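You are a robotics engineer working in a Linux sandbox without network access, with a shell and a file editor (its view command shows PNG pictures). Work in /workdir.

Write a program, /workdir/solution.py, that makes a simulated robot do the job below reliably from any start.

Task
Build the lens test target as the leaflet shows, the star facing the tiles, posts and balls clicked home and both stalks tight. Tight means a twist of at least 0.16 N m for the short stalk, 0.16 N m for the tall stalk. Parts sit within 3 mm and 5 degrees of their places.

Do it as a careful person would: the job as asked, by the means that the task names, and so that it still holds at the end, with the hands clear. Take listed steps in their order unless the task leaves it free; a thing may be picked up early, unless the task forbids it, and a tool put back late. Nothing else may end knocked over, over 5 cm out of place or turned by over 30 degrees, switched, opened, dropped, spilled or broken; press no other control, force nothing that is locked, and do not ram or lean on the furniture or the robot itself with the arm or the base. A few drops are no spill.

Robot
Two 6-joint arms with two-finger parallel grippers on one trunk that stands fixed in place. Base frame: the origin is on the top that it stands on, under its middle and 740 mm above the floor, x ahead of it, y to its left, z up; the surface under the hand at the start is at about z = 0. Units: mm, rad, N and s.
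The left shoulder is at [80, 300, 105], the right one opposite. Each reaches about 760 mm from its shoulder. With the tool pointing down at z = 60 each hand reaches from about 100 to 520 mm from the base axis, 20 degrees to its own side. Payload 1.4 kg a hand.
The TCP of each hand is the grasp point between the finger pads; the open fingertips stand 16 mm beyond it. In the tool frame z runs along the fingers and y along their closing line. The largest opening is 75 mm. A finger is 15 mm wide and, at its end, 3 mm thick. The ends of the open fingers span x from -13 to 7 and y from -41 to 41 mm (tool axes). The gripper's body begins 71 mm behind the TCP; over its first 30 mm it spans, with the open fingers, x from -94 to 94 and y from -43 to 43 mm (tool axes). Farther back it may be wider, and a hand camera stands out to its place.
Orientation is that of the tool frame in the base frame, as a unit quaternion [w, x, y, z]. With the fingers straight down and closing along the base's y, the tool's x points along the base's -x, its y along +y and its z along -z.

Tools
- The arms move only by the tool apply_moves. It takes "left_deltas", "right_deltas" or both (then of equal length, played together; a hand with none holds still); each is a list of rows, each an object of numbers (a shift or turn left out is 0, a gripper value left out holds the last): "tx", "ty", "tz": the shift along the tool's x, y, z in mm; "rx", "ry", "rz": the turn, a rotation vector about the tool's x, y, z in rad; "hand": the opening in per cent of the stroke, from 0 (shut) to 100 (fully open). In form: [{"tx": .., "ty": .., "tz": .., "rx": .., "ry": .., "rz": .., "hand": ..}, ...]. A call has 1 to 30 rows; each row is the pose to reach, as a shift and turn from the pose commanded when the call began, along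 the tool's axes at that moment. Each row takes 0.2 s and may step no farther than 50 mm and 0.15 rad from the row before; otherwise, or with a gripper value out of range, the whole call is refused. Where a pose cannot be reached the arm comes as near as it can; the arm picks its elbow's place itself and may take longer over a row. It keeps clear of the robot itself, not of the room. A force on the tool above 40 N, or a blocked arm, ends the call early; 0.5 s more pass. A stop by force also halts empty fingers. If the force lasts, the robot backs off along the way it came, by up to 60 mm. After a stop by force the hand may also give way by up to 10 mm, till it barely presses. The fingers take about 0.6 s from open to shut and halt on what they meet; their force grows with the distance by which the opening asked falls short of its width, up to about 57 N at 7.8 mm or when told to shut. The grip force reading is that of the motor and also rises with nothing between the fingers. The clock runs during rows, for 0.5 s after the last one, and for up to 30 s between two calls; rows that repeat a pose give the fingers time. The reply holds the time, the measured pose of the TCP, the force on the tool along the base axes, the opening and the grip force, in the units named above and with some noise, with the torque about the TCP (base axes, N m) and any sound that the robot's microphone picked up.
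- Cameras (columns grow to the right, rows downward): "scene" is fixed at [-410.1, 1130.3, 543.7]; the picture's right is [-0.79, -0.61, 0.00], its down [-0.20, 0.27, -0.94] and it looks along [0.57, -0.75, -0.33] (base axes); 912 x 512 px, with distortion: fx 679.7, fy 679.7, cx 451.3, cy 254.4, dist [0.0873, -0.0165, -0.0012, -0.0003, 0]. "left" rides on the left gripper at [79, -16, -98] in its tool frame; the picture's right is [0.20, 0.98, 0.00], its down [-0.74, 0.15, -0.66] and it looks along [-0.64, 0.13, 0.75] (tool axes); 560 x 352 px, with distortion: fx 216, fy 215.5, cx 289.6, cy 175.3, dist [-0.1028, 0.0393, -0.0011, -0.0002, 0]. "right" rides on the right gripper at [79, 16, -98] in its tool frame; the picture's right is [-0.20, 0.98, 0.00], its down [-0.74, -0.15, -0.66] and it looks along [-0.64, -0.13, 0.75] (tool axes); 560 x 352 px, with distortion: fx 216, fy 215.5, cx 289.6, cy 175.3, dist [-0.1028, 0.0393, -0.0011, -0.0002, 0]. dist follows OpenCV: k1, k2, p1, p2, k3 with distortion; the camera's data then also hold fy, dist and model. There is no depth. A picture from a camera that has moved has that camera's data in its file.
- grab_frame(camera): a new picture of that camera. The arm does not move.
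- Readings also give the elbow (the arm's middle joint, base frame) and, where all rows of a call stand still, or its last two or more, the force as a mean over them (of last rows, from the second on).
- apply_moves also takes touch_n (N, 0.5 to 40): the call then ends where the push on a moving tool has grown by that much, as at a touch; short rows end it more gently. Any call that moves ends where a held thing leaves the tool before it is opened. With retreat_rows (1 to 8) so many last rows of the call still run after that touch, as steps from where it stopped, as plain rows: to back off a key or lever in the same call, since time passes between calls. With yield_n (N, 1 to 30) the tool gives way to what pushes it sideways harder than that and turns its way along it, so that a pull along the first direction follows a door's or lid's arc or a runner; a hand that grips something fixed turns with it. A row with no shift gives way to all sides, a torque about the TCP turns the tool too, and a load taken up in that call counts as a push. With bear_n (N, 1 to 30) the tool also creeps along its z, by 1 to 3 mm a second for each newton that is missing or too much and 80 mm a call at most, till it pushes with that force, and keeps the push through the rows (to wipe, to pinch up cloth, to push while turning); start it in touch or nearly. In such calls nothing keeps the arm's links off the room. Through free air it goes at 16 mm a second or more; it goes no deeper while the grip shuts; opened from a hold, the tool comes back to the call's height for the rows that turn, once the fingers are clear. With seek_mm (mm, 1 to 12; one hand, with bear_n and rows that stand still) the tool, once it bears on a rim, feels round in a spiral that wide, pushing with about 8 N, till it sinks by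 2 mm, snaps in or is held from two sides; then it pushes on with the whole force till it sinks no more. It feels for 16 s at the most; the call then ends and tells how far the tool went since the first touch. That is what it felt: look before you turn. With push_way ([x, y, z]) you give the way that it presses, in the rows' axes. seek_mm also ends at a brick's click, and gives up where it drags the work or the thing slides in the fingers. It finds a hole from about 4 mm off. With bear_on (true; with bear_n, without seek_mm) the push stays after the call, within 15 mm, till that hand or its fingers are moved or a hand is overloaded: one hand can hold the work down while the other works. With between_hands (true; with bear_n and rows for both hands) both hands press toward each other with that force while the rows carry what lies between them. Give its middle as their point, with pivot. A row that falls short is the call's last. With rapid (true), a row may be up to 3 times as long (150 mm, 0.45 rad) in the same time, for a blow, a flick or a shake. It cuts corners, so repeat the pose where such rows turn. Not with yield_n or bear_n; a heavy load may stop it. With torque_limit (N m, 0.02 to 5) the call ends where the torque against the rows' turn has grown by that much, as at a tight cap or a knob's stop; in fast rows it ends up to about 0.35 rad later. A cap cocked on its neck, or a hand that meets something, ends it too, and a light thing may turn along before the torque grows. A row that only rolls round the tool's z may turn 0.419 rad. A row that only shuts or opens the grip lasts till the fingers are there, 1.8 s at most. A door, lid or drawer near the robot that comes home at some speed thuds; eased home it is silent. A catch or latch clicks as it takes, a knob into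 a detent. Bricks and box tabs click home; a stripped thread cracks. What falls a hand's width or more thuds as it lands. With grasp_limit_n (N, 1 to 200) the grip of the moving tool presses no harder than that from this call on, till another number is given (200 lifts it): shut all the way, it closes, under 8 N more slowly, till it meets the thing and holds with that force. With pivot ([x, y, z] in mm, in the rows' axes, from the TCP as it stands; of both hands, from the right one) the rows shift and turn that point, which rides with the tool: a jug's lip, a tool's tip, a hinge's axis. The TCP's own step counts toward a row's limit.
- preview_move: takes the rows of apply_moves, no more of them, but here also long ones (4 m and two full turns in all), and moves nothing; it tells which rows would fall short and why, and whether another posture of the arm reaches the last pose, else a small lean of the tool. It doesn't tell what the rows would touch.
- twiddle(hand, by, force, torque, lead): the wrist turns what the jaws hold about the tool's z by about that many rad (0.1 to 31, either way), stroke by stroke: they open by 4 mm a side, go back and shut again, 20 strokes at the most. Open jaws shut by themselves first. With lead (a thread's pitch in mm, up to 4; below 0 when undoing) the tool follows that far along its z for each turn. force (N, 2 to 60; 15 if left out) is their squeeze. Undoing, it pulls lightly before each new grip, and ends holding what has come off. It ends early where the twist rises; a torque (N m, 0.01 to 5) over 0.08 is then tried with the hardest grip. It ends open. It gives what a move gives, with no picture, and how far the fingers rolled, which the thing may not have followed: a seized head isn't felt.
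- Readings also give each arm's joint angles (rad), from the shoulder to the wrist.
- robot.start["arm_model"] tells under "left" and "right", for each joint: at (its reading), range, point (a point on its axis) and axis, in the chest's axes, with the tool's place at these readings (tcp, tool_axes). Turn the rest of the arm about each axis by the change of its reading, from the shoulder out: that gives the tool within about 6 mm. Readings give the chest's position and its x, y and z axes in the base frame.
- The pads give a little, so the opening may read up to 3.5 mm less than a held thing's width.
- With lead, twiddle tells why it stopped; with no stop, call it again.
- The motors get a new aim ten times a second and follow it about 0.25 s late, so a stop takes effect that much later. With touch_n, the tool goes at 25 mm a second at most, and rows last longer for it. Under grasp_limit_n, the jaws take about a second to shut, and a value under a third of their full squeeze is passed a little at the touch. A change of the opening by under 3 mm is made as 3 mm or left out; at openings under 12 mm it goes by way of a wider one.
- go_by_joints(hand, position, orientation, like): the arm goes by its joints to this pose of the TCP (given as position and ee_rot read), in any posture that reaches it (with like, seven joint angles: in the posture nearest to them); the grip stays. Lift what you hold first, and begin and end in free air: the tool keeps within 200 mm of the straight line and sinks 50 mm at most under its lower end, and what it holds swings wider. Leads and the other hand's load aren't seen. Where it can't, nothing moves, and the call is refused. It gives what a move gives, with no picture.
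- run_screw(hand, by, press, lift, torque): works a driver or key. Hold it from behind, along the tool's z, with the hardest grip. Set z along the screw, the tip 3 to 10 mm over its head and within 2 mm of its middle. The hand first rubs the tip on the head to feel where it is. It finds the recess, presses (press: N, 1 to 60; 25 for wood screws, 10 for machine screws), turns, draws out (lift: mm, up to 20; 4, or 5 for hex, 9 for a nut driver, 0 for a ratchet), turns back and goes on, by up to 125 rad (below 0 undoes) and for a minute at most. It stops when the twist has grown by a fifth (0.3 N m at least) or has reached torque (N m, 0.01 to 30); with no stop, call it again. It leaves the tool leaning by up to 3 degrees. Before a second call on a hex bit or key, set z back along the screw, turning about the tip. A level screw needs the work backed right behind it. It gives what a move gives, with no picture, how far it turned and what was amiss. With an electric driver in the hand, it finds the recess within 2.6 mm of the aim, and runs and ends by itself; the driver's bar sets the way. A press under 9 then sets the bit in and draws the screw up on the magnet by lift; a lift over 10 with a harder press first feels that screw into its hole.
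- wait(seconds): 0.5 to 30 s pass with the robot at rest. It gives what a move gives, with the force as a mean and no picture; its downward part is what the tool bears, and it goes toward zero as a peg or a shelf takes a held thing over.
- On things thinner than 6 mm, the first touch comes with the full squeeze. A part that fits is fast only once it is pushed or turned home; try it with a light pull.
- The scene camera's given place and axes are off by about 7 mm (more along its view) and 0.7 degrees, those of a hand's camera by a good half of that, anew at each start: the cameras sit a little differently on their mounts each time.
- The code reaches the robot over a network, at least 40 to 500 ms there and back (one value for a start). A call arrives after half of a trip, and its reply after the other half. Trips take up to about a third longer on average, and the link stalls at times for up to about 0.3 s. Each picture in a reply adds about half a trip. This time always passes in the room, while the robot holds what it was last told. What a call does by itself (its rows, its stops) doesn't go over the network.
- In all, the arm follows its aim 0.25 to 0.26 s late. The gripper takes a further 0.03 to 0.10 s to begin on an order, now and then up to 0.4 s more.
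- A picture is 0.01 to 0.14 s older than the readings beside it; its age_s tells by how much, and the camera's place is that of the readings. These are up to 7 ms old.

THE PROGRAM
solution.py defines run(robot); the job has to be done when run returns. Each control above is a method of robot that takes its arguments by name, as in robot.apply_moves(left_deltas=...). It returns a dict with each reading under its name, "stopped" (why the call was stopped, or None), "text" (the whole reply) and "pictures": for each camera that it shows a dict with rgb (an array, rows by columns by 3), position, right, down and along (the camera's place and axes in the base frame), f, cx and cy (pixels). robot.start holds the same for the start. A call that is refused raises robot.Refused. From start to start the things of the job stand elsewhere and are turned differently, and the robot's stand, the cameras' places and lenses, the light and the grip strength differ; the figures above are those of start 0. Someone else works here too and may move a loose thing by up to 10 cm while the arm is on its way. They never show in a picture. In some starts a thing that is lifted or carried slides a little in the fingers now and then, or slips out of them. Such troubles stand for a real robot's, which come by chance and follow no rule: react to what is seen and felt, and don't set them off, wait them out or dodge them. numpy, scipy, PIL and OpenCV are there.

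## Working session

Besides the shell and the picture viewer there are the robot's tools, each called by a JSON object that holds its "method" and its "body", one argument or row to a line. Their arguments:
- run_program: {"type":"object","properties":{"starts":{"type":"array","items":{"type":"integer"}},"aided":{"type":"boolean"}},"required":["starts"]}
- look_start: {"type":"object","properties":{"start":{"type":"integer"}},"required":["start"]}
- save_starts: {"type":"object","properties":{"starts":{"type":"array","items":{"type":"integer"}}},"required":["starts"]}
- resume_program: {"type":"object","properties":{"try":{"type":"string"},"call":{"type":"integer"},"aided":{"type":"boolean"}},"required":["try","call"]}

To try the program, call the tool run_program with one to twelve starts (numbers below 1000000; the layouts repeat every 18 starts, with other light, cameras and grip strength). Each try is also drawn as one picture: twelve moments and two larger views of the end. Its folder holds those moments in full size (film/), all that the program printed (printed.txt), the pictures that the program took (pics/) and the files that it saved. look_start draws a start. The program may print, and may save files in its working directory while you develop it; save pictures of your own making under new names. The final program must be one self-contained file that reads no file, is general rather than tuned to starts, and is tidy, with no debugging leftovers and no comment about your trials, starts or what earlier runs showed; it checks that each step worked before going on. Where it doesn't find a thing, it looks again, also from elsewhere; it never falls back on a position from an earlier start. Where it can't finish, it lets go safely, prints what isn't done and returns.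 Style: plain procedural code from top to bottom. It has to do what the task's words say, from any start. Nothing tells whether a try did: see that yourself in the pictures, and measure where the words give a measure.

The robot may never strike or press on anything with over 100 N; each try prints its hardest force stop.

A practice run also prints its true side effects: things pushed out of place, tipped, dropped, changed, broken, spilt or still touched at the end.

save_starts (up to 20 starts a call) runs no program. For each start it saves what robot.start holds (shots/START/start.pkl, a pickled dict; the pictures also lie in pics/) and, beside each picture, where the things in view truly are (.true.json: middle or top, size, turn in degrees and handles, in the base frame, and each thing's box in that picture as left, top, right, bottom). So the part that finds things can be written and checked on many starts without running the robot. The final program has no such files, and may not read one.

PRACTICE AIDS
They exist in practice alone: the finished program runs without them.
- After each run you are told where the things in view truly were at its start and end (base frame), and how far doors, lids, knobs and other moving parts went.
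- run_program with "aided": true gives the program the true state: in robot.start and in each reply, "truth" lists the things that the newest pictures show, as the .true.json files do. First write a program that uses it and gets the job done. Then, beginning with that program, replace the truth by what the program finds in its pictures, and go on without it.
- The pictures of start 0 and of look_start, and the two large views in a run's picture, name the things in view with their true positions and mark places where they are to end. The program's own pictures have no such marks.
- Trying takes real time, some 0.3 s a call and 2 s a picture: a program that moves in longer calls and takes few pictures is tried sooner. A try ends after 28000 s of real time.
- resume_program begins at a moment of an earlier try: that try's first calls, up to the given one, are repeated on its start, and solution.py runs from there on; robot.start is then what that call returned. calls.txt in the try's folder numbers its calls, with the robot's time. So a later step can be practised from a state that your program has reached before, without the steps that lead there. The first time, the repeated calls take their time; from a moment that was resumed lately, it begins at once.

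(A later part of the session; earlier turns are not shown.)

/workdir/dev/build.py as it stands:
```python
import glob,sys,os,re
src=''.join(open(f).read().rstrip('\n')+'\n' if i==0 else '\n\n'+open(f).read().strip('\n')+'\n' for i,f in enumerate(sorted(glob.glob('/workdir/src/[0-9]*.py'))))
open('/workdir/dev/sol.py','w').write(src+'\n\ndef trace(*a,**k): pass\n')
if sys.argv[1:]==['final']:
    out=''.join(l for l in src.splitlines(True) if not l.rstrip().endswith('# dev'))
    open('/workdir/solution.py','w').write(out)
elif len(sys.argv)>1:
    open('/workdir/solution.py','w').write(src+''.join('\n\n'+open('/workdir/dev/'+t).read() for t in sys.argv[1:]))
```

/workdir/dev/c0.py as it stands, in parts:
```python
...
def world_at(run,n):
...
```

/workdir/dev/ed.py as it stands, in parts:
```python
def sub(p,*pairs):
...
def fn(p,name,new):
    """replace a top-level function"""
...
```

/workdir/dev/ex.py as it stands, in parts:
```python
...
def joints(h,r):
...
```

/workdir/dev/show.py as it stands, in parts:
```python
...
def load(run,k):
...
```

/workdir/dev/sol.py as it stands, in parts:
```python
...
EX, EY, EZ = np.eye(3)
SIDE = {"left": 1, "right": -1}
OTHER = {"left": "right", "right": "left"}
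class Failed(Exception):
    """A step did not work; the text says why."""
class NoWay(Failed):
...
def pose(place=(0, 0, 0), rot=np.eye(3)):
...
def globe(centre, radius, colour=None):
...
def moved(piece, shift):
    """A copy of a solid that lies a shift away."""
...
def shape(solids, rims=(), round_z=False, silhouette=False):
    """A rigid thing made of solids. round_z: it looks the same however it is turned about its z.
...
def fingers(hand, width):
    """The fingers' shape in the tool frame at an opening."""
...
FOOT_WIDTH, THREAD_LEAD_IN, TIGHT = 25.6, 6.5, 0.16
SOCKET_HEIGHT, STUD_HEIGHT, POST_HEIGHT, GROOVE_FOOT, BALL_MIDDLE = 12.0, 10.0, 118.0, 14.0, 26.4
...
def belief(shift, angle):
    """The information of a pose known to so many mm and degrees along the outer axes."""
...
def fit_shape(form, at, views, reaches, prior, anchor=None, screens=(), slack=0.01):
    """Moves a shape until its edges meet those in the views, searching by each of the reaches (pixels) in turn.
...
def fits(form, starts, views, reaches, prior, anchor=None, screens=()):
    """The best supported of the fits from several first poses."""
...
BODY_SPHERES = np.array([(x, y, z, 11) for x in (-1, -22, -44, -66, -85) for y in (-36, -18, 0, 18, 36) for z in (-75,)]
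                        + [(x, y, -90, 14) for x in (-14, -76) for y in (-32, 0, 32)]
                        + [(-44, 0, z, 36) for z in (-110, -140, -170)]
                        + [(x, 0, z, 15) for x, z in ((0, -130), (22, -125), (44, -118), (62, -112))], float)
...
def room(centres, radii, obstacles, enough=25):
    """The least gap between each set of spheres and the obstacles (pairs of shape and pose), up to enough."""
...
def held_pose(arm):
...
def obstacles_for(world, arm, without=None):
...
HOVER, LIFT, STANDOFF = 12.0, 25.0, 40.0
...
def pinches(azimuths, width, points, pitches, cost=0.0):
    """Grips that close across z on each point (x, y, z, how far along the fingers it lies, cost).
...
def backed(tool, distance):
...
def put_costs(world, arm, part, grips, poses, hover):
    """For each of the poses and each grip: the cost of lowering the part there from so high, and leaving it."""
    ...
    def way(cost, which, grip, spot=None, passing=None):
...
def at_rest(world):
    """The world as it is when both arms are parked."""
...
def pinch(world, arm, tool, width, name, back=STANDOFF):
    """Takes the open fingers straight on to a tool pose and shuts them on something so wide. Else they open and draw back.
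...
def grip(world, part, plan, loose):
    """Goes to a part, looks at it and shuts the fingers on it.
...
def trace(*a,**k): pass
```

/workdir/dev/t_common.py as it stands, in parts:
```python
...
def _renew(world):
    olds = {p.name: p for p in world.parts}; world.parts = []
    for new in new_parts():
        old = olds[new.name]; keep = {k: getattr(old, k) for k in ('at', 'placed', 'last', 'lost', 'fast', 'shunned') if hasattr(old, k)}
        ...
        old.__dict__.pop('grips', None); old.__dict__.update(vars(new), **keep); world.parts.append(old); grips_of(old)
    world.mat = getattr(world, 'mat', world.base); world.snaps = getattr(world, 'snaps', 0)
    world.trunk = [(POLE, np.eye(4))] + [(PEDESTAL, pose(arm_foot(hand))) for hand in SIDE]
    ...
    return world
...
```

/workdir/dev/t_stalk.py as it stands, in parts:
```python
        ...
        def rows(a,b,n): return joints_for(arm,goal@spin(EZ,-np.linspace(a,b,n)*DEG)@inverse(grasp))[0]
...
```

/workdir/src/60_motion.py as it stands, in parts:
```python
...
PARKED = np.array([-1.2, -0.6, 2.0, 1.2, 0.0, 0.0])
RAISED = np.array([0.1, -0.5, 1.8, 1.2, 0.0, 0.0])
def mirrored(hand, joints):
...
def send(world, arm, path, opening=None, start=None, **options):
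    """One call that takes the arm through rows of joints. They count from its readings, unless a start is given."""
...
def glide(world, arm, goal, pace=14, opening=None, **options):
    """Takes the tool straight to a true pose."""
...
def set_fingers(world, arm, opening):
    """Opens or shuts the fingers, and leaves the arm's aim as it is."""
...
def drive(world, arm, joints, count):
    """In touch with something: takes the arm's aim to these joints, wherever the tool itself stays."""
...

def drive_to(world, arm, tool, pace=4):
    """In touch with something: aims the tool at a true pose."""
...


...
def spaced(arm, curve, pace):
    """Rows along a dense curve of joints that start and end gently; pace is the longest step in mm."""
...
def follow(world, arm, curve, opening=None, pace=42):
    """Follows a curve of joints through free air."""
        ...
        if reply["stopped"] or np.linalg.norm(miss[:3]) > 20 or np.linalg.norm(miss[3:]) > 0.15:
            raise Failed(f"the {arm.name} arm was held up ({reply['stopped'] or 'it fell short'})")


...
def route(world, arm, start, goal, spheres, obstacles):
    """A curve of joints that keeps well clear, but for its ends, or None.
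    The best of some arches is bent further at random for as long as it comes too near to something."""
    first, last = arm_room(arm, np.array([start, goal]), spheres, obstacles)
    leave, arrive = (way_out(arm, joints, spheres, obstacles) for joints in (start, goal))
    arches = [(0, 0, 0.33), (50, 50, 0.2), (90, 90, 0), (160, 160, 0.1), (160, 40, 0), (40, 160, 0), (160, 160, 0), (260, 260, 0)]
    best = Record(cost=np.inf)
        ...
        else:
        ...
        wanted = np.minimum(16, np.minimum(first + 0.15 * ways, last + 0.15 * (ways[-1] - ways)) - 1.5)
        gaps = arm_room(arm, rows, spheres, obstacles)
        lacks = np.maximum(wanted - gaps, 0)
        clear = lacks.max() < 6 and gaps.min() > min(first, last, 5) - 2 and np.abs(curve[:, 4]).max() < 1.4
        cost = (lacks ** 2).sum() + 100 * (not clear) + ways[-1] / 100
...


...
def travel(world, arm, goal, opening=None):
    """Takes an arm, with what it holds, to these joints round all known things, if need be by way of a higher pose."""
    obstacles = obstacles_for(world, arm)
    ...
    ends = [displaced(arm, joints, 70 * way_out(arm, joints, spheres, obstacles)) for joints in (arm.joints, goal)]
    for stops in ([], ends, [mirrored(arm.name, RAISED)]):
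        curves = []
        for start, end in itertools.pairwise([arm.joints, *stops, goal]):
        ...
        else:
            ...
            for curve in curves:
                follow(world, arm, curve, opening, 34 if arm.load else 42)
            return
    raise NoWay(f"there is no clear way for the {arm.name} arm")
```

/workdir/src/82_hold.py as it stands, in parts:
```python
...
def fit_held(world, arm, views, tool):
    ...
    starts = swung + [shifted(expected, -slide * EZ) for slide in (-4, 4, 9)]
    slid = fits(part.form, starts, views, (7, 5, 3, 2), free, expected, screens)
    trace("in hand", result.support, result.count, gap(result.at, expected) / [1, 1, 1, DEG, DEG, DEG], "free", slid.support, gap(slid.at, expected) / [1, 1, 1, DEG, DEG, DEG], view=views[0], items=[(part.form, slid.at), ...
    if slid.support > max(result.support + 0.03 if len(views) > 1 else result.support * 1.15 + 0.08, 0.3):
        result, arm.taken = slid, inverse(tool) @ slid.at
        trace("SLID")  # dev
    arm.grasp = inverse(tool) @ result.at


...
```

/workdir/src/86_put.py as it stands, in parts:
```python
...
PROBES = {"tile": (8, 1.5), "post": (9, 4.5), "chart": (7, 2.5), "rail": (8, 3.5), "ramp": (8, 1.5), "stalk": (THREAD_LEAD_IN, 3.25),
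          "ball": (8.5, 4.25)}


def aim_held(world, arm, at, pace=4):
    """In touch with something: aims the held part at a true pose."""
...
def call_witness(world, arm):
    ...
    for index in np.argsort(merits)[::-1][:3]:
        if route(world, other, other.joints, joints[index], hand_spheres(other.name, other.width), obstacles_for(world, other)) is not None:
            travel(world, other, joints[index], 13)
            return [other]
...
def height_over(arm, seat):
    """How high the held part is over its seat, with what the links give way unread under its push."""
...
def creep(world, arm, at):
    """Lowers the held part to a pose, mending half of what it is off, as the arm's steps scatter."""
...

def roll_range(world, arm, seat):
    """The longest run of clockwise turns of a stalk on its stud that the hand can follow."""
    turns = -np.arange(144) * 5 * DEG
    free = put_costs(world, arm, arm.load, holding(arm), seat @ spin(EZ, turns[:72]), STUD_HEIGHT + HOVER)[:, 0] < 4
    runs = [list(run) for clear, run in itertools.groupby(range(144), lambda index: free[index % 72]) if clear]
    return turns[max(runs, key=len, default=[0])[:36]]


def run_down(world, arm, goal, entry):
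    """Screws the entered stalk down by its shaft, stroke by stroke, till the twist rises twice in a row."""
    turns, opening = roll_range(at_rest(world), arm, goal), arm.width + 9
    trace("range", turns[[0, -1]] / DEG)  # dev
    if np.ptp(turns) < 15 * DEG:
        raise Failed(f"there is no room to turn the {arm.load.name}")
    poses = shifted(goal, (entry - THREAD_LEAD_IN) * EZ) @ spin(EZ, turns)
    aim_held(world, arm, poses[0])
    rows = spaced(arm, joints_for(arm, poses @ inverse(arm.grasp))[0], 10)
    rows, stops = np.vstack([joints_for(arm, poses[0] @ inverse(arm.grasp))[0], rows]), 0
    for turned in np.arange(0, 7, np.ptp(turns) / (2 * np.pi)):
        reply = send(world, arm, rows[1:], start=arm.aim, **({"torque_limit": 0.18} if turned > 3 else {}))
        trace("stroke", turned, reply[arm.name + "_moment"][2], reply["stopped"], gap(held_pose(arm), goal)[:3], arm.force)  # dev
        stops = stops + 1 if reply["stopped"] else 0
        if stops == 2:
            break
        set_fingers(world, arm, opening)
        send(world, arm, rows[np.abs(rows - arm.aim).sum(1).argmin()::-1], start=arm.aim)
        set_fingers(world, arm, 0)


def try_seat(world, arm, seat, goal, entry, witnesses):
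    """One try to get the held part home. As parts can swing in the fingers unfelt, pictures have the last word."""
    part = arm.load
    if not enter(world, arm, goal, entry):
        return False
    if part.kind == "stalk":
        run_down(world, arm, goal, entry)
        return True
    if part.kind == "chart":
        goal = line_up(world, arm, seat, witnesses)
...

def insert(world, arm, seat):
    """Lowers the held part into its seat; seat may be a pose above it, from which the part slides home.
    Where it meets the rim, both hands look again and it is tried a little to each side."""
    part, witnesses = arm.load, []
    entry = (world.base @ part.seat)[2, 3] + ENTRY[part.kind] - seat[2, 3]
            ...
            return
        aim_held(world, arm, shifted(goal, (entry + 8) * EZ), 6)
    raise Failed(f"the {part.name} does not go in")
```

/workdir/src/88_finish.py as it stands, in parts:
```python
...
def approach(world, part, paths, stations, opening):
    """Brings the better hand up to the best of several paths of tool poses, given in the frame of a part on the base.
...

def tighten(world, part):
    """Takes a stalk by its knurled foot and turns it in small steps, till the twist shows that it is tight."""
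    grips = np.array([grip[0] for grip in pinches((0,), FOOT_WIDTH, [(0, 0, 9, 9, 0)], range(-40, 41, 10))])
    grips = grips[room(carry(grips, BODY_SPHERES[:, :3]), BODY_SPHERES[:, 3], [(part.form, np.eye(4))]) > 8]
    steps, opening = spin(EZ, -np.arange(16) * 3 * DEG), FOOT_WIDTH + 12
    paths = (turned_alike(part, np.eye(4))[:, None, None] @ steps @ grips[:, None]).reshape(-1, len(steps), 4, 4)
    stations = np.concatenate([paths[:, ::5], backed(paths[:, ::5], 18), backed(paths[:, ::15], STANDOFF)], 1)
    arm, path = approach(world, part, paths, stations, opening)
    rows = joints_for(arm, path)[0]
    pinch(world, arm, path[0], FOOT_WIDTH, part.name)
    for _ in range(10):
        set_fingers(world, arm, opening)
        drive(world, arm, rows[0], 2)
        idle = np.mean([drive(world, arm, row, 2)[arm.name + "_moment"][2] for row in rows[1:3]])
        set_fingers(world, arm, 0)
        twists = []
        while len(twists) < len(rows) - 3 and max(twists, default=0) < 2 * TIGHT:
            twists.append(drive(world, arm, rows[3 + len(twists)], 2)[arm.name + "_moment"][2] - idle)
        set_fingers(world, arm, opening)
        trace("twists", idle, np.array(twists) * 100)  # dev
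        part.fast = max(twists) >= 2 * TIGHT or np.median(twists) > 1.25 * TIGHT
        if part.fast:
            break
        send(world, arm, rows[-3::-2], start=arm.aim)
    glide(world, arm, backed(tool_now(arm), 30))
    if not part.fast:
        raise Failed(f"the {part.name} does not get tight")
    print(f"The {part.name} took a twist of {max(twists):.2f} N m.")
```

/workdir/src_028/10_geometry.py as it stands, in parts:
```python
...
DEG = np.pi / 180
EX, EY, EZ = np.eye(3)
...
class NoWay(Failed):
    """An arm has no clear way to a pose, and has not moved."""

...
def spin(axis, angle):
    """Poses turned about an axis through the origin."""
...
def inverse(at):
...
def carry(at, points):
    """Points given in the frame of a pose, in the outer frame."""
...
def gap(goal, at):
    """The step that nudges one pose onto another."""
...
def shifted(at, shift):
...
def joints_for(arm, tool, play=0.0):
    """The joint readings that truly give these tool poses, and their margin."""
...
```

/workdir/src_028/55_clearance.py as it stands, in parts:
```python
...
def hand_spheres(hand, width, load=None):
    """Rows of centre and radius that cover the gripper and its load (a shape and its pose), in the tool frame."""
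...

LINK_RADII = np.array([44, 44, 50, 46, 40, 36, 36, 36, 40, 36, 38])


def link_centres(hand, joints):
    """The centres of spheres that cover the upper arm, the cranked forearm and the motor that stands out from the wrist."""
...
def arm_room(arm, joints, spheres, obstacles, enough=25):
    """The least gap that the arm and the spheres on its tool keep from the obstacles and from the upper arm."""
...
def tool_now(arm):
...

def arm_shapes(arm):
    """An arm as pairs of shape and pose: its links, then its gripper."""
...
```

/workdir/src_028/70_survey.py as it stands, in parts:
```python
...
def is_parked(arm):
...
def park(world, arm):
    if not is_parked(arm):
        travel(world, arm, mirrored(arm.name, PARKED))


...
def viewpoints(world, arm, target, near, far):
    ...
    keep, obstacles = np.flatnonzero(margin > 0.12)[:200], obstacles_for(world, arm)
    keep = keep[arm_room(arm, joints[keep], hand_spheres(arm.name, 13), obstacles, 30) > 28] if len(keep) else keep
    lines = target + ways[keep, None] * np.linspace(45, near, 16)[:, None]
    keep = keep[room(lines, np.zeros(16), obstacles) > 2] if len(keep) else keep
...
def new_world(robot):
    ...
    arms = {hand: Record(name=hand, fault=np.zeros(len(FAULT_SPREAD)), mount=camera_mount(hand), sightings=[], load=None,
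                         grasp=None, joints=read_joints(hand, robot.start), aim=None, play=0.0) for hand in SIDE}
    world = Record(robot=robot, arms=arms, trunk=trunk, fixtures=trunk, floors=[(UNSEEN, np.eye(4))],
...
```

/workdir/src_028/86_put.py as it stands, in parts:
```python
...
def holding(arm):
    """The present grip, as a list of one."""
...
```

```bash
cd /workdir/src; cat 72_base.py 76_find.py
```

```text
# ---------------------------------------------------------------- finding the base and calibrating on it

def measure_mount(arm, views):
    """Finds from the fingers' outline how the camera sits on the gripper."""
    views = [Record(**dict(vars(view), at=camera_mount(arm.name), screens=[])) for view in views]
    same = [view for view in views if abs(view.width - views[0].width) < 0.5][:3]
    anchor, prior = np.eye(4), belief(4, 0.4)
    starts = pose(list(itertools.product((-4, 0, 4), (-3, 3), (-4, 0, 4))))
    at = fits(fingers(arm.name, views[0].width), starts, same, (12, 8, 5, 3), prior, anchor).at
    for view in views:
        result = fit_shape(fingers(arm.name, view.width), at, [view], (3, 2), prior, anchor)
        if result.support > 0.5:
            at, anchor, prior = result.at, result.at, prior + result.info
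    arm.mount = inverse(at) @ camera_mount(arm.name)


def level_grid(step, low, high):
    x, y = np.meshgrid(np.arange(low[0], high[0], step), np.arange(low[1], high[1], step), indexing="ij")
    return np.stack([x, y, 0 * x], -1).astype(float)


def tints(view, white=(0, 0), screens=()):
    """A picture as brightness against the table, redness and blueness against the white, and roughness.
    It holds NaN where the robot or the screens hide the table."""
    height, width = view.rgb.shape[:2]
    spots = np.stack(np.meshgrid(np.arange(1.5, width, 4), np.arange(1.5, height, 4)), -1)
    flat = (spots - view.lens[2:]) / view.lens[:2]
    for _ in range(4):
        flat = flat + 0.8 * (spots - pixels(view, flat)) / view.lens[:2]
    rays = np.dstack([flat, np.ones(flat.shape[:2])]).reshape(-1, 3) @ view.at[:3, :3].T
    ground = view.at[:3, 3] + rays * view.at[2, 3] / np.maximum(-rays[:, 2:], 0.1)
    clear = unscreened(view, ground, view.screens + list(screens), 2).reshape(spots.shape[:2])
    table = clear & (np.abs(ground - [280, 0, 0]) < [340, 760, 1]).all(1).reshape(clear.shape)
    red, green, blue = cv2.split(np.log(cv2.GaussianBlur(view.rgb.astype(np.float32), (0, 0), 0.8) + 3))
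    level = np.percentile(green[2::4, 2::4][table if table.any() else ~table], 65)
    rough = cv2.blur(np.abs(green - cv2.blur(green, (5, 5))), (5, 5))
    image = np.dstack([green - level, red - green - white[0], blue - green - white[1], rough]).astype(np.float32)
    image[cv2.resize(clear.astype(np.float32), (width, height)) < 0.9] = np.nan
    return image


def tints_at(view, image, points):
    spots, inside = project(view, points, 1)
    return np.where(inside[..., None], read_at(image, spots), np.nan)


def mean_seen(values, least=0.3):
    """The mean over the first axis of all that is not NaN."""
    return np.nansum(values, 0) / (np.isfinite(values).sum(0) + least)


def swept(field, points, values, yaw, step):
    """For each cell of a level field, the sum of the values times the field at the points round it."""
    cells = np.round(points[:, :2] @ turn(yaw * EZ)[:2, :2].T / step).astype(int)
    half = np.abs(cells).max()
    kernel = np.zeros((2 * half + 1, 2 * half + 1), np.float32)
    np.add.at(kernel, tuple((cells + half).T), values)
    return cv2.filter2D(field.astype(np.float32), -1, kernel, borderType=cv2.BORDER_CONSTANT)


def plate_likeness(image):
    """The plate is darker and less red than the table and the mat."""
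    return np.clip(-2 * (image[..., :1] + image[..., 1:2]), 0, 1)


def guess_base(views):
    """The place of the plate, as far as uncalibrated views tell it."""
    grid = level_grid(6, (60, -660), (660, 660)) + BASE_TOP * EZ
    dark = mean_seen(np.array([plate_likeness(tints_at(view, tints(view), grid))[..., 0] for view in views]))
    patch = level_grid(3, (-135, -185), (136, 186)).reshape(-1, 3)
    inside = (np.abs(patch[:, :2]) < BASE.high[:2]).all(1)
    yaws = np.arange(-40, 41, 4) * DEG
    scores = np.array([swept(dark, patch, np.where(inside, 1 / inside.sum(), -1 / (~inside).sum()), yaw, 6) for yaw in yaws])
    yaw, i, j = np.unravel_index(scores.argmax(), scores.shape)
    return pose(grid[i, j], turn(yaws[yaw] * EZ))


def likely_turns(view, base):
    """The few poses of the base, turned about the camera, whose outline best parts dark from light."""
    edge = BASE.solids[0].edges[::3]
    edge = edge[np.abs(edge[:, 2] + 0.4) < 0.01]
    outward = edge[:, 6:9] * [1, 1, 0] + edge[:, 9:12] * [1, 1, 0]
    steps = itertools.product(np.arange(-0.14, 0.15, 0.02), np.arange(-0.14, 0.15, 0.02), np.arange(-0.2, 0.21, 0.04))
    poses = view.at @ pose(rot=turn(list(steps))) @ inverse(view.at) @ base
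    image = plate_likeness(tints(view))
    inner, outer = (tints_at(view, image, carry(poses, edge[:, :3] + out * outward))[..., 0] for out in (-7, 14))
    return poses[np.argsort(-mean_seen((inner - outer).T, 8))[[0, 4, 12]]]


def sight_base(world, arm, view, wide=False):
    """Fits the base in one view. A good fit joins the arm's sightings."""
    aim_view(arm, view)
    prior, screens = belief(15, 3), loose_things(world)
    if len(seen_edges(view, BASE, world.base, screens)[0]) < (200 if wide else 60):
        return
    if wide:
        result = fits(BASE, likely_turns(view, world.base), [view], (10, 7, 5, 3, 2), prior)
    else:
        starts = view.at @ pose(rot=turn(ring(0.025, 0, count=5))) @ inverse(view.at) @ world.base
        result = fits(BASE, [world.base, *starts], [view], (6, 4, 3, 2), prior, world.base, screens)
    if result.support > 0.45 and result.count >= 60:
        arm.sightings.append(Record(joints=view.joints, play=view.play, base=world.base, seen=inverse(view.at) @ result.at,
                                    noise=np.linalg.inv(result.info + prior)))


def resight(world, views, wide=False):
    """Calibrates both arms anew on these views."""
    for arm in world.arms.values():
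        arm.sightings = []
        for view in views:
            if view.hand == arm.name:
                sight_base(world, arm, view, wide)
        calibrate(arm)
    for view in views:
        aim_view(world.arms[view.hand], view)


def study_base(world, arm):
    """More pictures of the base, each from where the arm's calibration is most in doubt."""
    park(world, world.arms[OTHER[arm.name]])
    joints, cameras = viewpoints(world, arm, world.base[:3, 3], 190, 360)
    joints = joints[(unit(cameras[:, :3, 3] - world.base[:3, 3])[:, 2] > 0.5) & (arm_chain(arm.name, joints)[0][:, 2, 3] > 100)]
    slopes, views = [fault_slopes(arm, row, 0, arm_chain(arm.name, row)[0][:3, 3])[:3] for row in joints], []
    for _ in range(min(6, len(joints))):
        index = np.argmax([np.trace(slope @ arm.doubt @ slope.T) for slope in slopes])
        slopes[index] = 0 * slopes[index]
        with contextlib.suppress(NoWay):
            travel(world, arm, joints[index], 13)
            views.append(snap(world, arm))
            sight_base(world, arm, views[-1])
            calibrate(arm)
    return views


def calibrate_on_base(world, views):
    """Finds the base, and with it the faults of both arms and the colour of the mat in their cameras."""
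    world.base = guess_base(views)
    for wide in (True, True, False):
        resight(world, views, wide)
        drift = np.mean([gap(mounts(arm)[0] @ world.base, world.base) for arm in world.arms.values()], 0)
        world.base[:] = nudge(world.base, -drift * [1, 1, 0, 0, 0, 1])
        for arm in world.arms.values():
            calibrate(arm)
    for view in views:
        aim_view(world.arms[view.hand], view)
    world.mat = world.base
    mat = level_grid(10, MAT.low + 20, MAT.high - 20).reshape(-1, 3) + MAT.high[2] * EZ
    mat = carry(world.mat, mat[np.abs(mat[:, 1]) > BASE.high[1] + 30])
    for arm in world.arms.values():
        arm.white = np.nanmedian(np.vstack([tints_at(view, tints(view), mat) for view in views if view.hand == arm.name]), 0)[1:3]


FINDING_ORDER = ("post", "chart", "ramp", "rail", "tile", "stalk", "ball")
TABLE_LOW, TABLE_HIGH = np.array([-30, -780]), np.array([600, 780])


def credible(part, result):
    """Bare steel looks much like the mat and the chart shows little from above, so less is asked of them.
    Clear edges make up for a doubtful colour."""
    return result.score > {"post": 0.09, "chart": 0.15}.get(part.kind, 0.2) or result.support > 0.65 and result.colour > 0.1


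def settled(world, part, at):
    """A fitted pose put down on the floor, and levelled if it nearly lies in one of the part's ways."""
    centre = pose(part.form.centre)
    for rest in part.rests:
        up = at[:3, :3] @ rest[2, :3]
        if part.form.round_z:
            up = unit(at[:3, 2] * rest[2, 2] + unit(EZ - at[:3, 2] * at[2, 2]) * np.hypot(*rest[2, :2]))
        if np.linalg.norm(up - EZ) * part.form.radius < 2.5:
            at = pose((at @ centre)[:3, 3], swing(up, EZ) @ at[:3, :3]) @ inverse(centre)
    spheres = part_spheres(part.form, at)
    return shifted(at, (floor_at(world, spheres[:, :3]) - spheres[:, 2] + spheres[:, 3]).max() * EZ)


def search(world, parts, views, low=TABLE_LOW, high=TABLE_HIGH):
    """Looks, in the views of a stretch of the table, for those of the parts that have no pose."""
    for kind in FINDING_ORDER:
        alike = [part for part in parts if part.kind == kind and part.at is None]
        chart = tint_map(world, views, low, high, known_things(world)) if alike else None
        for part in alike:
            result = appraise(world, part, candidates(chart, part), views)
            part.at = squared(world, part, settled(world, part, result.at)) if credible(part, result) else None
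            trace("found", part.name, result.score, result.score and result.at[:3, 3])  # dev


def holder_pose(world, part):
    return world.mat @ pose([*HOLDER_PLACES[part.name], MAT.high[2]])


def in_holder(world, part, place):
    return part.name in HOLDER_PLACES and np.linalg.norm(holder_pose(world, part)[:2, 3] - place[:2]) < 12


def squared(world, part, at):
    """A part in its holder may lean, but stands square with it."""
    return pose(at[:3, 3], swing(EZ, at[:3, 2]) @ world.mat[:3, :3]) if in_holder(world, part, at[:3, 3]) and tilt(at) < 0.3 else at


def find_in_holders(world, parts, views):
    """The posts and the chart are first looked for in their holders on the mat, unless they were carried off."""
    held = [part for part in parts if part.name in HOLDER_PLACES and (part.last is None or in_holder(world, part, part.last))]
    for part in held:
        part.at = holder_pose(world, part)
    for part in held:
        result = appraise(world, part, [part.at @ spin(EY, lean * DEG) for lean in (-3, 3)], views, belief((3, 3, 1), 2), rounds=1)
        part.at = squared(world, part, result.at) if credible(part, result) else None
        trace("found", part.name, result.score, result.score and result.at[:3, 3])  # dev


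def find(world, part):
    """Looks for a part round where it last was, and then all over the table."""
    for attempt in range(4):
        if part.last is not None and attempt % 2 == 0:
            middle, reach = np.clip(part.last[:2], TABLE_LOW + 100, TABLE_HIGH - 100), 170 + 50 * attempt
            views, low, high = look_round(world, np.r_[middle, BASE_TOP]), middle - reach, middle + reach
        else:
            views, low, high = [view for arm in world.arms.values() for view in tour(world, arm, 0.12)], TABLE_LOW, TABLE_HIGH
        if len(views) > 1:
            part.at, part.lost = None, False
            find_in_holders(world, [part], views)
            search(world, [part], views, np.maximum(low, TABLE_LOW), np.minimum(high, TABLE_HIGH))
        trace("FIND", part.name, attempt, len(views), part.at is not None and part.at[:3, 3])  # dev
        if part.at is not None and not part.lost:
            return
    raise Failed(f"the {part.name} is nowhere to be seen")


def take_stock(world, views):
    """Calibrates on the first views, and finds the base and the parts in them."""
    for arm in world.arms.values():
        measure_mount(arm, [view for view in views if view.hand == arm.name])
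    for view in views:
        aim_view(world.arms[view.hand], view)
    calibrate_on_base(world, views)
    find_in_holders(world, world.parts, views)
    resight(world, views)
    search(world, world.parts, views)
    world.floors = [(TABLE, np.eye(4)), (MAT, world.mat), (HOLDERS, world.mat), (BASE, world.base)]
    world.fixtures = world.trunk + [(LEAFLET, world.mat), (OUTSKIRTS, world.mat)]


def take_stock_again(world, views):
    """Calibrates anew on more views, and mends the parts' poses by them."""
    resight(world, views)
    for part in world.parts:
        if part.at is not None and part.name not in HOLDER_PLACES:
            result = appraise(world, part, [part.at], views)
            trace("again", part.name, result.score, result.score and gap(result.at, part.at) / [1, 1, 1, DEG, DEG, DEG])  # dev
            part.at = settled(world, part, result.at) if credible(part, result) else None
    find_in_holders(world, world.parts, views)
    search(world, world.parts, views)
```

```bash
cd /workdir/src; cat 40_vision.py; cd ../dev; grep -h '^[0-9]* base ' /workdir/runs/027*/trace.txt /workdir/runs/030_start3[0-4]*/trace.txt | awk '{b=int($3*10); c[b]++} END {for (i=0;i<10;i++) print i/10, c[i]}'; grep -h '^[0-9]* base ' /workdir/runs/030_start35*/trace.txt | awk '$1>800' | head -20 | cut -c1-90
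```

```text
# ---------------------------------------------------------------- fitting shapes to pictures

def make_view(picture):
    axes = np.array([picture["right"], picture["down"], picture["along"]]).T
    return Record(rgb=np.asarray(picture["rgb"], np.uint8), at=pose(picture["position"], Rotation.from_matrix(axes).as_matrix()),
                  lens=np.array([picture["f"], picture.get("fy", picture["f"]), picture["cx"], picture["cy"]], float),
                  bend=np.asarray(picture.get("dist", np.zeros(5)), float), screens=[])


def pixels(view, flat):
    """Pixels of points on the camera's plane at distance 1."""
    k1, k2, p1, p2, k3 = view.bend
    x, y = flat[..., 0], flat[..., 1]
    square = x * x + y * y
    gain = 1 + square * (k1 + square * (k2 + square * k3)) + 2 * (p1 * y + p2 * x)
    return np.stack([x * gain + p2 * square, y * gain + p1 * square], -1) * view.lens[:2] + view.lens[2:]


def project(view, points, border=4):
    """Pixels of points, and which of them lie in the picture."""
    local = (points - view.at[:3, 3]) @ view.at[:3, :3]
    flat = np.clip(local[..., :2] / np.maximum(local[..., 2:], 1), -2, 2)
    spots = pixels(view, flat)
    size = np.array(view.rgb.shape[1::-1])
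    return spots, (local[..., 2] > 15) & ((spots > border) & (spots < size - 1 - border)).all(-1)


def read_at(image, spots):
    """An image's values at any array of pixels."""
    flat = spots.reshape(-1, 2).astype(np.float32)
    padded = np.resize(flat, (len(flat) // 1024 + 1, 1024, 2)) if len(flat) else np.zeros((1, 1, 2), np.float32)
    values = cv2.remap(image, padded, None, cv2.INTER_LINEAR, borderMode=cv2.BORDER_REPLICATE)
    return values.reshape((-1,) + image.shape[2:])[:len(flat)].reshape(spots.shape[:-1] + image.shape[2:]).astype(np.float32)


def unscreened(view, points, screens, grow=1.0):
    """Which points the camera sees past the screens (pairs of shape and pose)."""
    seen = np.ones(len(points), bool)
    for form, at in screens if len(points) else ():
        back = inverse(at)
        seen &= ~screened(form, carry(back, view.at[:3, 3]), carry(back, points), grow)
    return seen


def seen_edges(view, form, at, screens=()):
    """The edge points of a shape that a view should show, in the shape's frame."""
    eye = carry(inverse(at), view.at[:3, 3])
    points, ways, shades, contour = outline(form, eye, view.lens[0])
    keep = np.flatnonzero(project(view, carry(at, points))[1])
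    if len(form.solids) > 1 and len(keep):
        keep = keep[~screened(form, eye, eye + (points[keep] - eye) * (3 if form.silhouette else 1), -0.25)]
    keep = keep[unscreened(view, carry(at, points[keep]), view.screens + list(screens))]
    return points[keep], ways[keep], shades[keep], contour[keep]


def find_edges(view, points, ways, shades, reach):
    """Searches across each expected edge. Gives the normal of the plane through the camera and the edge found,
    scaled so that it measures pixels, and a weight for how clear that edge is."""
    rot, focal = view.at[:3, :3], view.lens[0]
    local, ways = (points - view.at[:3, 3]) @ rot, ways @ rot
    flat = local[:, :2] / local[:, 2:]
    along = unit(ways[:, :2] - flat * ways[:, 2:])
    across = np.c_[-along[:, 1], along[:, 0]]
    offsets = np.arange(-reach - 1.5, reach + 1.51, 0.5)
    grid = across[:, None, None] * offsets[:, None, None] + along[:, None, None] * np.array([-1.2, 0, 1.2])[:, None]
    profile = read_at(view.rgb, pixels(view, flat[:, None, None] + grid / focal)).mean(2)
    slope = (profile[:, 4:] + profile[:, 3:-1] - profile[:, 1:-3] - profile[:, :-4]) / 2
    strength = np.where(shades[:, None] != 0, np.maximum(slope.mean(2) * shades[:, None], 0), np.sqrt((slope ** 2).mean(2)))
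    middle, offsets = strength[:, 1:-1], offsets[3:-3]
    merit = ((middle >= strength[:, :-2]) & (middle > strength[:, 2:])) * np.sqrt(middle) * np.exp(-(offsets / reach) ** 2 / 1.3)
    best, index = merit.argmax(1), np.arange(len(points))
    before, peak, after = (strength[index, best + k] for k in range(3))
    found = offsets[best] + np.clip(0.25 * (before - after) / np.minimum(before - 2 * peak + after, -1e-6), -0.5, 0.5)
    normals = np.c_[across, -(across * flat).sum(1) - found / focal] * focal / local[:, 2:]
    return normals @ rot.T, (merit.max(1) > 0) * np.clip((peak - 2.5) / 7, 0, 1)


def belief(shift, angle):
    """The information of a pose known to so many mm and degrees along the outer axes."""
    return np.diag(1 / np.r_[np.ones(3) * shift, np.ones(3) * angle * DEG] ** 2)


def carried_over(lever):
    """Turns a small step of a pose into the step at a point that lies a lever away."""
    return np.block([[np.eye(3), np.cross(lever, np.eye(3))], [np.zeros((3, 3)), np.eye(3)]])


EDGE_NOISE = 0.7


def fit_shape(form, at, views, reaches, prior, anchor=None, screens=(), slack=0.01):
    """Moves a shape until its edges meet those in the views, searching by each of the reaches (pixels) in turn.

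    The prior ties its middle to the anchor (its first pose, if none is given); slack is how far each camera may lie off.
    The result holds the pose, the information won, the number of edge points in view and the share that was met."""
    anchor = at if anchor is None else anchor
    offsets = np.zeros((len(views), 3))
    result = Record(at=at, info=np.zeros((6, 6)), count=0, support=0.0)
    for reach in reaches:
        looks = []
        for view, offset in zip(views, offsets):
            points, ways, shades, _ = seen_edges(view, form, shifted(at, offset), screens)
            if len(points) > 3:
                normals, weights = find_edges(view, carry(at, points) + offset, ways @ at[:3, :3].T, shades, reach)
                looks.append((points, normals, normals @ view.at[:3, 3], weights, offset))
        if not looks:
            return result
        if form.round_z:
            axis = np.r_[0, 0, 0, at[:3, 2]]
            anchor = pose(anchor[:3, 3], swing(at[:3, 2], anchor[:3, 2]) @ at[:3, :3])
        for _ in range(3):
            lever = carried_over(at[:3, :3] @ form.centre)
            tie = lever.T @ prior @ lever + (1e8 * np.outer(axis, axis) if form.round_z else 0)
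            pull = lever.T @ prior @ gap(anchor @ pose(form.centre), at @ pose(form.centre))
            info, met, updates = 0, [], []
            for points, normals, levels, weights, offset in looks:
                levers = points @ at[:3, :3].T
                misses = ((levers + at[:3, 3] + offset) * normals).sum(1) - levels
                slopes = np.c_[normals, np.cross(levers, normals)]
                trusted = slopes.T * weights / (1 + (2.5 * misses / reach) ** 2) ** 2 / EDGE_NOISE ** 2
                own, push = trusted @ slopes, -trusted @ misses
                give = np.linalg.inv(own[:3, :3] + np.eye(3) / slack ** 2)
                free = give @ (push[:3] - offset / slack ** 2)
                info, pull = info + own - own[:, :3] @ give @ own[:3], pull + push - own[:, :3] @ free
                met.extend(weights * np.exp(-(misses / 0.9) ** 2))
                updates.append((offset, free, give @ own[:3]))
            step = np.linalg.solve(info + tie, pull)
            at = nudge(at, step)
            for offset, free, coupling in updates:
                offset += free - coupling @ step
        result = Record(at=at, info=info, count=len(met), support=np.mean(met))
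    return result


def fits(form, starts, views, reaches, prior, anchor=None, screens=()):
    """The best supported of the fits from several first poses."""
    results = [fit_shape(form, at, views, reaches, prior, anchor, screens) for at in starts]
    return max(results, key=lambda result: result.support)
0 
0.1 
0.2 1
0.3 1
0.4 2
0.5 55
0.6 193
0.7 290
0.8 115
0.9 4
828 base 0.13 279 [3.1 -6.3 4.6 -0.7 -0.6 -0.4] <v215>
828 base 0.12 293 [-1.0 0.6 -1.4 -0.1 0.2 0.2] <v216>
982 base 0.28 463 [-0.1 -0.5 -1.8 0.2 0.1 -0.2] <v219>
982 base 0.28 373 [1.2 0.0 0.5 -0.3 -0.1 -0.1] <v220>
987 base 0.15 367 [3.5 -1.4 2.4 -0.7 0.5 0.7] <v222>
998 base 0.20 386 [-0.3 -2.4 -6.2 -1.1 -0.9 0.1] <v223>
1028 base 0.20 433 [1.1 0.6 8.3 -0.6 -0.6 -0.5] <v226>
1028 base 0.14 352 [-3.6 -2.7 2.6 -0.7 0.3 -0.2] <v227>
1041 base 0.24 253 [0.9 -4.7 6.2 -0.5 -0.6 -0.2] <v230>
1041 base 0.23 485 [-1.5 0.3 2.3 0.3 -0.5 0.9] <v231>
1052 base 0.28 468 [2.0 -2.6 2.9 0.4 -0.6 -1.0] <v233>
1052 base 0.27 392 [1.5 -1.0 6.6 -0.7 0.2 1.0] <v234>
1052 base 0.31 377 [1.6 0.1 0.1 -0.0 0.0 0.2] <v235>
1052 base 0.22 520 [1.7 -5.2 5.2 -0.3 -0.7 -1.1] <v236>
1062 base 0.25 403 [3.3 -3.8 4.8 -0.7 -0.5 0.1] <v238>
1062 base 0.30 471 [2.4 2.6 2.2 0.6 -0.2 -0.6] <v239>
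1062 base 0.30 343 [4.1 -4.9 6.4 -0.7 -0.6 0.2] <v240>
1062 base 0.27 408 [6.0 -2.1 7.3 -0.6 -0.9 0.5] <v241>
```

```bash
cd /workdir/dev; rm -rf /workdir/src_030; cp -r /workdir/src /workdir/src_030; cat ed.py; cat > e1.py <<'E'
from ed import *
fn('55_clearance.py','arm_shapes','''def arm_shapes(arm, berth=0):
    """An arm as pairs of shape and pose: its links, then its gripper. All but the fingers is grown by the berth."""
    wrist = np.array([(-44, 0, -165, 44), (-44, 0, -115, 46), (0, 0, -128, 18), (35, 0, -122, 20), (84, -16 * SIDE[arm.name], -105, 30)])
    links = [globe(centre, radius + berth) for centre, radius in zip(link_centres(arm.name, arm.joints), LINK_RADII)]
    gripper = fingers(arm.name, arm.width).solids + [globe(sphere[:3], sphere[3] + berth) for sphere in wrist]
    return [(shape(links), np.eye(4)), (shape(gripper), tool_now(arm))]
''')
sub('55_clearance.py',('''LINK_RADII = np.array([44, 44, 50, 46, 40, 36, 36, 36, 40, 36, 38])
''','''LINK_RADII = np.array([44, 44, 50, 46, 40, 36, 36, 36, 40, 36, 38])
# The robot halts an arm that comes about this near to the other one.
BERTH = 35.0
'''))
sub('60_motion.py',
('''    """A curve of joints that keeps well clear, but for its ends, or None.
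    The best of some arches is bent further at random for as long as it comes too near to something."""
    first, last = arm_room(arm, np.array([start, goal]), spheres, obstacles)
''','''    """A curve of joints that keeps well clear, but for its ends, or None.
    The best of some arches is bent further at random for as long as it comes too near to something."""
    hazards = (obstacles, arm_shapes(world.arms[OTHER[arm.name]], BERTH))
    first, last = (np.array([arm_room(arm, joints[None], spheres, things) for things in hazards]) for joints in (start, goal))
'''),
('''        gaps = arm_room(arm, rows, spheres, obstacles)
''','''        gaps = np.array([arm_room(arm, rows, spheres, things) for things in hazards])
'''),
('''gaps.min() > min(first, last, 5) - 2 and''','''(gaps > np.minimum(first, last).clip(None, 5) - 2).all() and'''),
('''            raise Failed(f"the {arm.name} arm was held up''','''            arm.balks += 1
            raise Failed(f"the {arm.name} arm was held up'''),
('''    """Takes an arm, with what it holds, to these joints round all known things, if need be by way of a higher pose."""''',
'''    """Takes an arm, with what it holds, to these joints round all known things.
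    It goes by way of higher poses if need be, or if it was held up the last time."""'''),
('''    for stops in ([], ends, [mirrored(arm.name, RAISED)]):
''','''    for stops in (2 * [[], ends, [mirrored(arm.name, RAISED)]])[arm.balks % 3:][:3]:
'''),
('''                follow(world, arm, curve, opening, 34 if arm.load else 42)
''','''                follow(world, arm, curve, opening, 34 if arm.load else 42)
            arm.balks = 0
'''),
('''def drive_to(world''','''def retrace(world, arm, rows, **options):
    """In touch with something: takes the arm's aim along rows of joints, from the nearest one on."""
    return send(world, arm, rows[np.abs(rows - arm.aim).sum(1).argmin():], start=arm.aim, **options)


def drive_to(world'''))
sub('70_survey.py',
('''    if not is_parked(arm):
        travel(world, arm, mirrored(arm.name, PARKED))
''','''    """Takes an arm out of the way. If it is hemmed in, the other arm goes first."""
    other = world.arms[OTHER[arm.name]]
    try:
        if not is_parked(arm):
            travel(world, arm, mirrored(arm.name, PARKED))
    except Failed:
        for one in (other, arm):
            travel(world, one, mirrored(one.name, PARKED))
'''),
('''    keep = keep[arm_room(arm, joints[keep], hand_spheres(arm.name, 13), obstacles, 30) > 28] if len(keep) else keep
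''','''    hazards = obstacles + arm_shapes(world.arms[OTHER[arm.name]], BERTH - 12)
    keep = keep[arm_room(arm, joints[keep], hand_spheres(arm.name, 13), hazards, 30) > 28] if len(keep) else keep
'''),
('aim=None, play=0.0)','aim=None, play=0.0, balks=0)'))
sub('../dev/t_common.py',("    world.mat = getattr(","    for arm in world.arms.values(): arm.balks = getattr(arm, 'balks', 0)\n    world.mat = getattr("))
E
python3 e1.py
```

```text
def sub(p,*pairs):
    p='/workdir/src/'+p;s=open(p).read()
    for a,b in pairs:
        assert a in s,(p,a)
        s=s.replace(a,b)
    open(p,'w').write(s)
def fn(p,name,new):
    """replace a top-level function"""
    import re
    p='/workdir/src/'+p;s=open(p).read()
    m=re.search(r'^def %s\(.*?(?=^\S|\Z)'%name,s[0:],re.S|re.M) 
    i=s.index('def %s('%name) if s.startswith('def %s('%name) else s.index('\ndef %s('%name)+1
    m=re.search(r'\n\n\n(?=\S)',s[i:]);j=i+m.start()+1 if m else len(s)
    s=s[:i]+(new.strip('\n')+'\n' if new.strip() else '')+(s[j:] if new.strip() else s[j:].lstrip('\n'))
    open(p,'w').write(s)
```

```bash
cd /workdir/dev; cat > e2.py <<'E'
from ed import *
sub('10_geometry.py',('"""An arm has no clear way to a pose, and has not moved."""','"""An arm has no clear way to a pose, or was held up on it."""'))
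sub('60_motion.py',('raise Failed(f"the {arm.name} arm was held up','raise NoWay(f"the {arm.name} arm was held up'))
sub('70_survey.py',('''    except Failed:
        for one in''','''    except NoWay:
        for one in'''))
sub('86_put.py',
('''        if route(world, other, other.joints, joints[index], hand_spheres(other.name, other.width), obstacles_for(world, other)) is not None:
''','''        with contextlib.suppress(NoWay):
'''))
fn('86_put.py','enter','''def turning_rows(arm, at, angle):
    """Rows of joints that turn the held part clockwise about its axis, from a pose on."""
    curve = joints_for(arm, at @ spin(EZ, -np.linspace(0, angle, 36)) @ inverse(arm.grasp), arm.play)[0]
    return np.vstack([curve[0], spaced(arm, curve, 10)])


def enter(world, arm, goal, entry):
    """Lowers the held part a little way into the mouth of its seat, and tells whether it got there.
    A stalk that hangs on its stud is turned to and fro, so that it slips on."""
    depth, enough = PROBES[arm.load.kind]
    glide(world, arm, shifted(goal, (entry + 8) * EZ) @ inverse(arm.grasp))
    for height in (6, 4, 2, -depth):
        if arm.force[2] > 12 and height_over(arm, goal) > entry + height + 6:
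            return False
        creep(world, arm, shifted(goal, (entry + height) * EZ))
    if arm.load.kind == "stalk" and height_over(arm, goal) > entry - enough:
        rows = turning_rows(arm, shifted(goal, (entry - depth) * EZ), LEAST_SWEEP)
        send(world, arm, np.vstack(2 * [rows, rows[::-1]]), start=arm.aim)
    return height_over(arm, goal) < entry - enough
''')
fn('86_put.py','roll_range','')
fn('86_put.py','run_down','')
sub('86_put.py',
('''    if part.kind == "stalk":
        run_down(world, arm, goal, entry)
        return True
''','''    if part.kind == "stalk":
        return True
'''),
('''    if part.kind == "stalk":
        seat = seat @ spin(EZ, roll_range(at_rest(world), arm, seat)[0])
''',''),
('''    Where it meets the rim, both hands look again and it is tried a little to each side."""''',
'''    Where it meets the rim, both hands look again and it is tried a little to each side.
    Gives the seat's pose as the arm's readings have it."""'''),
('''entry, witnesses):
            return
''','''entry, witnesses):
            return goal
'''),
('''          "ball": (8.5, 4.25)}
''','''          "ball": (8.5, 4.25)}
LEAST_SWEEP = 15 * DEG
'''))
open('/workdir/src/86_put.py','a').write('''

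def roll_range(world, arm, seat):
    """The longest run of clockwise turns of a stalk on its stud that the hand can follow."""
    turns = -np.arange(144) * 5 * DEG
    free = put_costs(world, arm, arm.load, holding(arm), seat @ spin(EZ, turns[:72]), STUD_HEIGHT + HOVER)[:, 0] < 4
    runs = [list(run) for clear, run in itertools.groupby(range(144), lambda index: free[index % 72]) if clear]
    return turns[max(runs, key=len, default=[0])[:36]]


def screw_on(world, arm, seat):
    """Sets the held stalk on its stud and screws it down by its shaft, stroke by stroke, till the twist rises twice in a row."""
    turns, other = roll_range(at_rest(world), arm, seat), world.arms[OTHER[arm.name]]
    trace("range", turns[[0, -1]] / DEG)  # dev
    if np.ptp(turns) < LEAST_SWEEP:
        raise Failed(f"there is no room to turn the {arm.load.name}")
    goal = insert(world, arm, seat @ spin(EZ, turns[0]))
    goal = shifted(goal, (STUD_HEIGHT - THREAD_LEAD_IN) * EZ)
    aim_held(world, arm, goal)
    with contextlib.suppress(NoWay):
        travel(world, other, mirrored(other.name, PARKED))
    rows, opening, stops = turning_rows(arm, goal, np.ptp(turns)), arm.width + 9, 0
    for turned in np.arange(0, 7, np.ptp(turns) / (2 * np.pi)):
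        reply = retrace(world, arm, rows, **({"torque_limit": 0.18} if turned > 3 else {}))
        trace("stroke", turned, reply[arm.name + "_moment"][2], reply["stopped"], gap(held_pose(arm), goal)[:3], arm.force)  # dev
        stops = stops + 1 if reply["stopped"] else 0
        if stops == 2:
            break
        set_fingers(world, arm, opening)
        retrace(world, arm, rows[::-1])
        set_fingers(world, arm, 0)
''')
sub('90_run.py',('''    insert(world, arm, seat)
''','''    (screw_on if part.kind == "stalk" else insert)(world, arm, seat)
'''))
fn('88_finish.py','tighten','''def tighten(world, part):
    """Takes a stalk by its knurled foot and turns it in small steps, till the twist shows that it is tight.
    A stroke with open fingers tells how much of that twist is the joints' friction."""
    grips = np.array([grip[0] for grip in pinches(np.arange(0, 360, 7.5), FOOT_WIDTH, [(0, 0, 9, 9, 0)], range(0, 46, 5))])
    grips = grips[room(carry(grips, BODY_SPHERES[:, :3]), BODY_SPHERES[:, 3], [(part.form, np.eye(4))]) > 8]
    paths, opening = spin(EZ, -np.arange(8) * 3 * DEG) @ grips[:, None], FOOT_WIDTH + 11
    marks = paths[:, [0, 3, 7]]
    arm, path = approach(world, part, paths, np.concatenate([marks, backed(marks, 18), backed(marks, STANDOFF)], 1), opening)
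    rows = joints_for(arm, path)[0]
    pinch(world, arm, path[0], FOOT_WIDTH, part.name)
    set_fingers(world, arm, opening)
    idle = np.mean([drive(world, arm, row, 2)[arm.name + "_moment"][2] for row in rows[:5]][2:])
    for _ in range(20):
        retrace(world, arm, rows[::-2])
        drive(world, arm, rows[0], 2)
        set_fingers(world, arm, 0)
        twists = []
        while len(twists) < len(rows) - 1 and max(twists, default=0) < 2 * TIGHT:
            twists.append(drive(world, arm, rows[1 + len(twists)], 2)[arm.name + "_moment"][2] - idle)
        set_fingers(world, arm, opening)
        trace("twists", idle, np.array(twists) * 100)  # dev
        part.fast = max(twists) >= 2 * TIGHT or np.median(twists) > 1.25 * TIGHT
        if part.fast:
            break
    glide(world, arm, backed(tool_now(arm), 30))
    if not part.fast:
        raise Failed(f"the {part.name} does not get tight")
    print(f"The {part.name} took a twist of {max(twists):.2f} N m.")
''')
sub('82_hold.py',('''    slid = fits(part.form, starts, views, (7, 5, 3, 2), free, expected, screens)
''','''    slid = fits(part.form, starts, views, (7, 5, 3, 2), free, expected, screens)
    if slid.support < 0.45 and part.kind not in ("tile", "ball"):
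        starts = [shifted(at, -slide * EZ) for at in swung for slide in (7, 13, 19, 25)]
        far = fits(part.form, starts, views, (7, 5, 3, 2), free, None, screens)
        trace("far", far.support, gap(far.at, expected) / [1, 1, 1, DEG, DEG, DEG])  # dev
        slid = far if far.support > slid.support + 0.15 else slid
'''))
E
python3 e2.py; python3 build.py; grep -n "def fingers" -A16 ../src/30_shapes.py; grep -h 'in hand' /workdir/runs/030*/trace.txt /workdir/runs/027*/trace.txt | awk '{b=int($4*10); c[b]++} END {for (i=0;i<10;i++) print i/10, c[i]}'
```

```text
18:def fingers_at(hand, tenths):
19-    solids = [block((-85, -5), (-45, 45), (-90, -70), spacing=None)]
20-    for side in (1, -1):
21-        carriage = side == SIDE[hand]
22-        z, y = (-64, 22.5) if carriage else (-61.9, 25.1)
23-        pieces = [BLADE, WEDGE + [(6, y, z), (6, 4.3, z), (-62, 3.8, z), (-62, 25.1, z)]]
24-        if carriage:
25-            pieces.append(list(itertools.product((6.5, -40), (-35.4, y), (z, -70))))
26-        solids += [solid((np.array(corners) + tenths / 20 * EY) * [1, side, 1], shade=1) for corners in pieces]
27-    for piece in solids:
28-        piece.edges[:, 12] = 0
29-    return shape(solids, silhouette=True)
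30-
31-
32:def fingers(hand, width):
33-    """The fingers' shape in the tool frame at an opening."""
34-    return fingers_at(hand, round(10 * width))
0 
0.1 1
0.2 4
0.3 3
0.4 13
0.5 50
0.6 134
0.7 124
0.8 95
0.9 44
```

```bash
cd /workdir/dev; export OMP_NUM_THREADS=1; cat > e3.py <<'E'
from ed import *
sub('86_put.py',('''        if arm.force[2] > 12 and height_over(arm, goal) > entry + height + 6:
''','''        if arm.force[2] > 16:
'''),
('''        aim_held(world, arm, shifted(goal, (entry + 8) * EZ), 6)
''','''        aim_held(world, arm, shifted(goal, (max(entry + 2, height_over(arm, goal)) + 6) * EZ), 6)
'''))
E
python3 e3.py; python3 build.py; cat > s1.py <<'E'
from show import *
from c0 import world_at
w=world_at('030_start34',402)
v0,it0,tool=load('030_start34',104);v1,it1,_=load('030_start34',105)
v1.screens=v1.screens+[(fingers(v0.hand,v0.width),tool)]
form,at=it0[1];exp=at
axes=np.kron(np.eye(2),tool[:3,:3]);free=axes@belief((5,.5,5),(1,10,1))@axes.T
g=inverse(tool)@at
for a in (0,-7,7):
  for s in (7,13,19,25):
    r=fit_shape(form,shifted(tool@spin(EY,a*DEG)@g,-s*EZ),[v0,v1],(7,5,3,2),free)
    print(a,s,'%.2f'%r.support,gap(r.at,at)/[1,1,1,DEG,DEG,DEG])
E
python3 s1.py
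```

```text
0 7 0.33 [ 3.2 -0.7 -7.2 -0.5 -4.5 -0.3]
0 13 0.34 [  4.    0.2 -16.5   0.5  -4.3   0.7]
0 19 0.75 [  0.4   0.1 -20.4   0.9   0.6   0.3]
0 25 0.59 [ -0.7  -0.4 -21.    0.4   1.1  -0. ]
-7 7 0.31 [ 6.9  0.1 -8.8  0.5 -9.   0.5]
-7 13 0.43 [  4.8   0.2 -16.7   1.   -8.3   0.6]
-7 19 0.55 [  1.7   2.5 -20.8   4.1  -0.8   1.9]
-7 25 0.45 [  0.4  -0.1 -22.2   0.9  -1.5   0.5]
7 7 0.24 [-4.7 -0.8 -4.8 -0.9  6.9 -0.7]
7 13 0.34 [ -1.7   0.1 -13.8   0.4   6.2   0.2]
7 19 0.75 [  0.3   0.1 -20.4   0.9   0.7   0.3]
7 25 0.49 [ -1.5  -1.1 -22.4  -0.3   4.4  -0.8]
```

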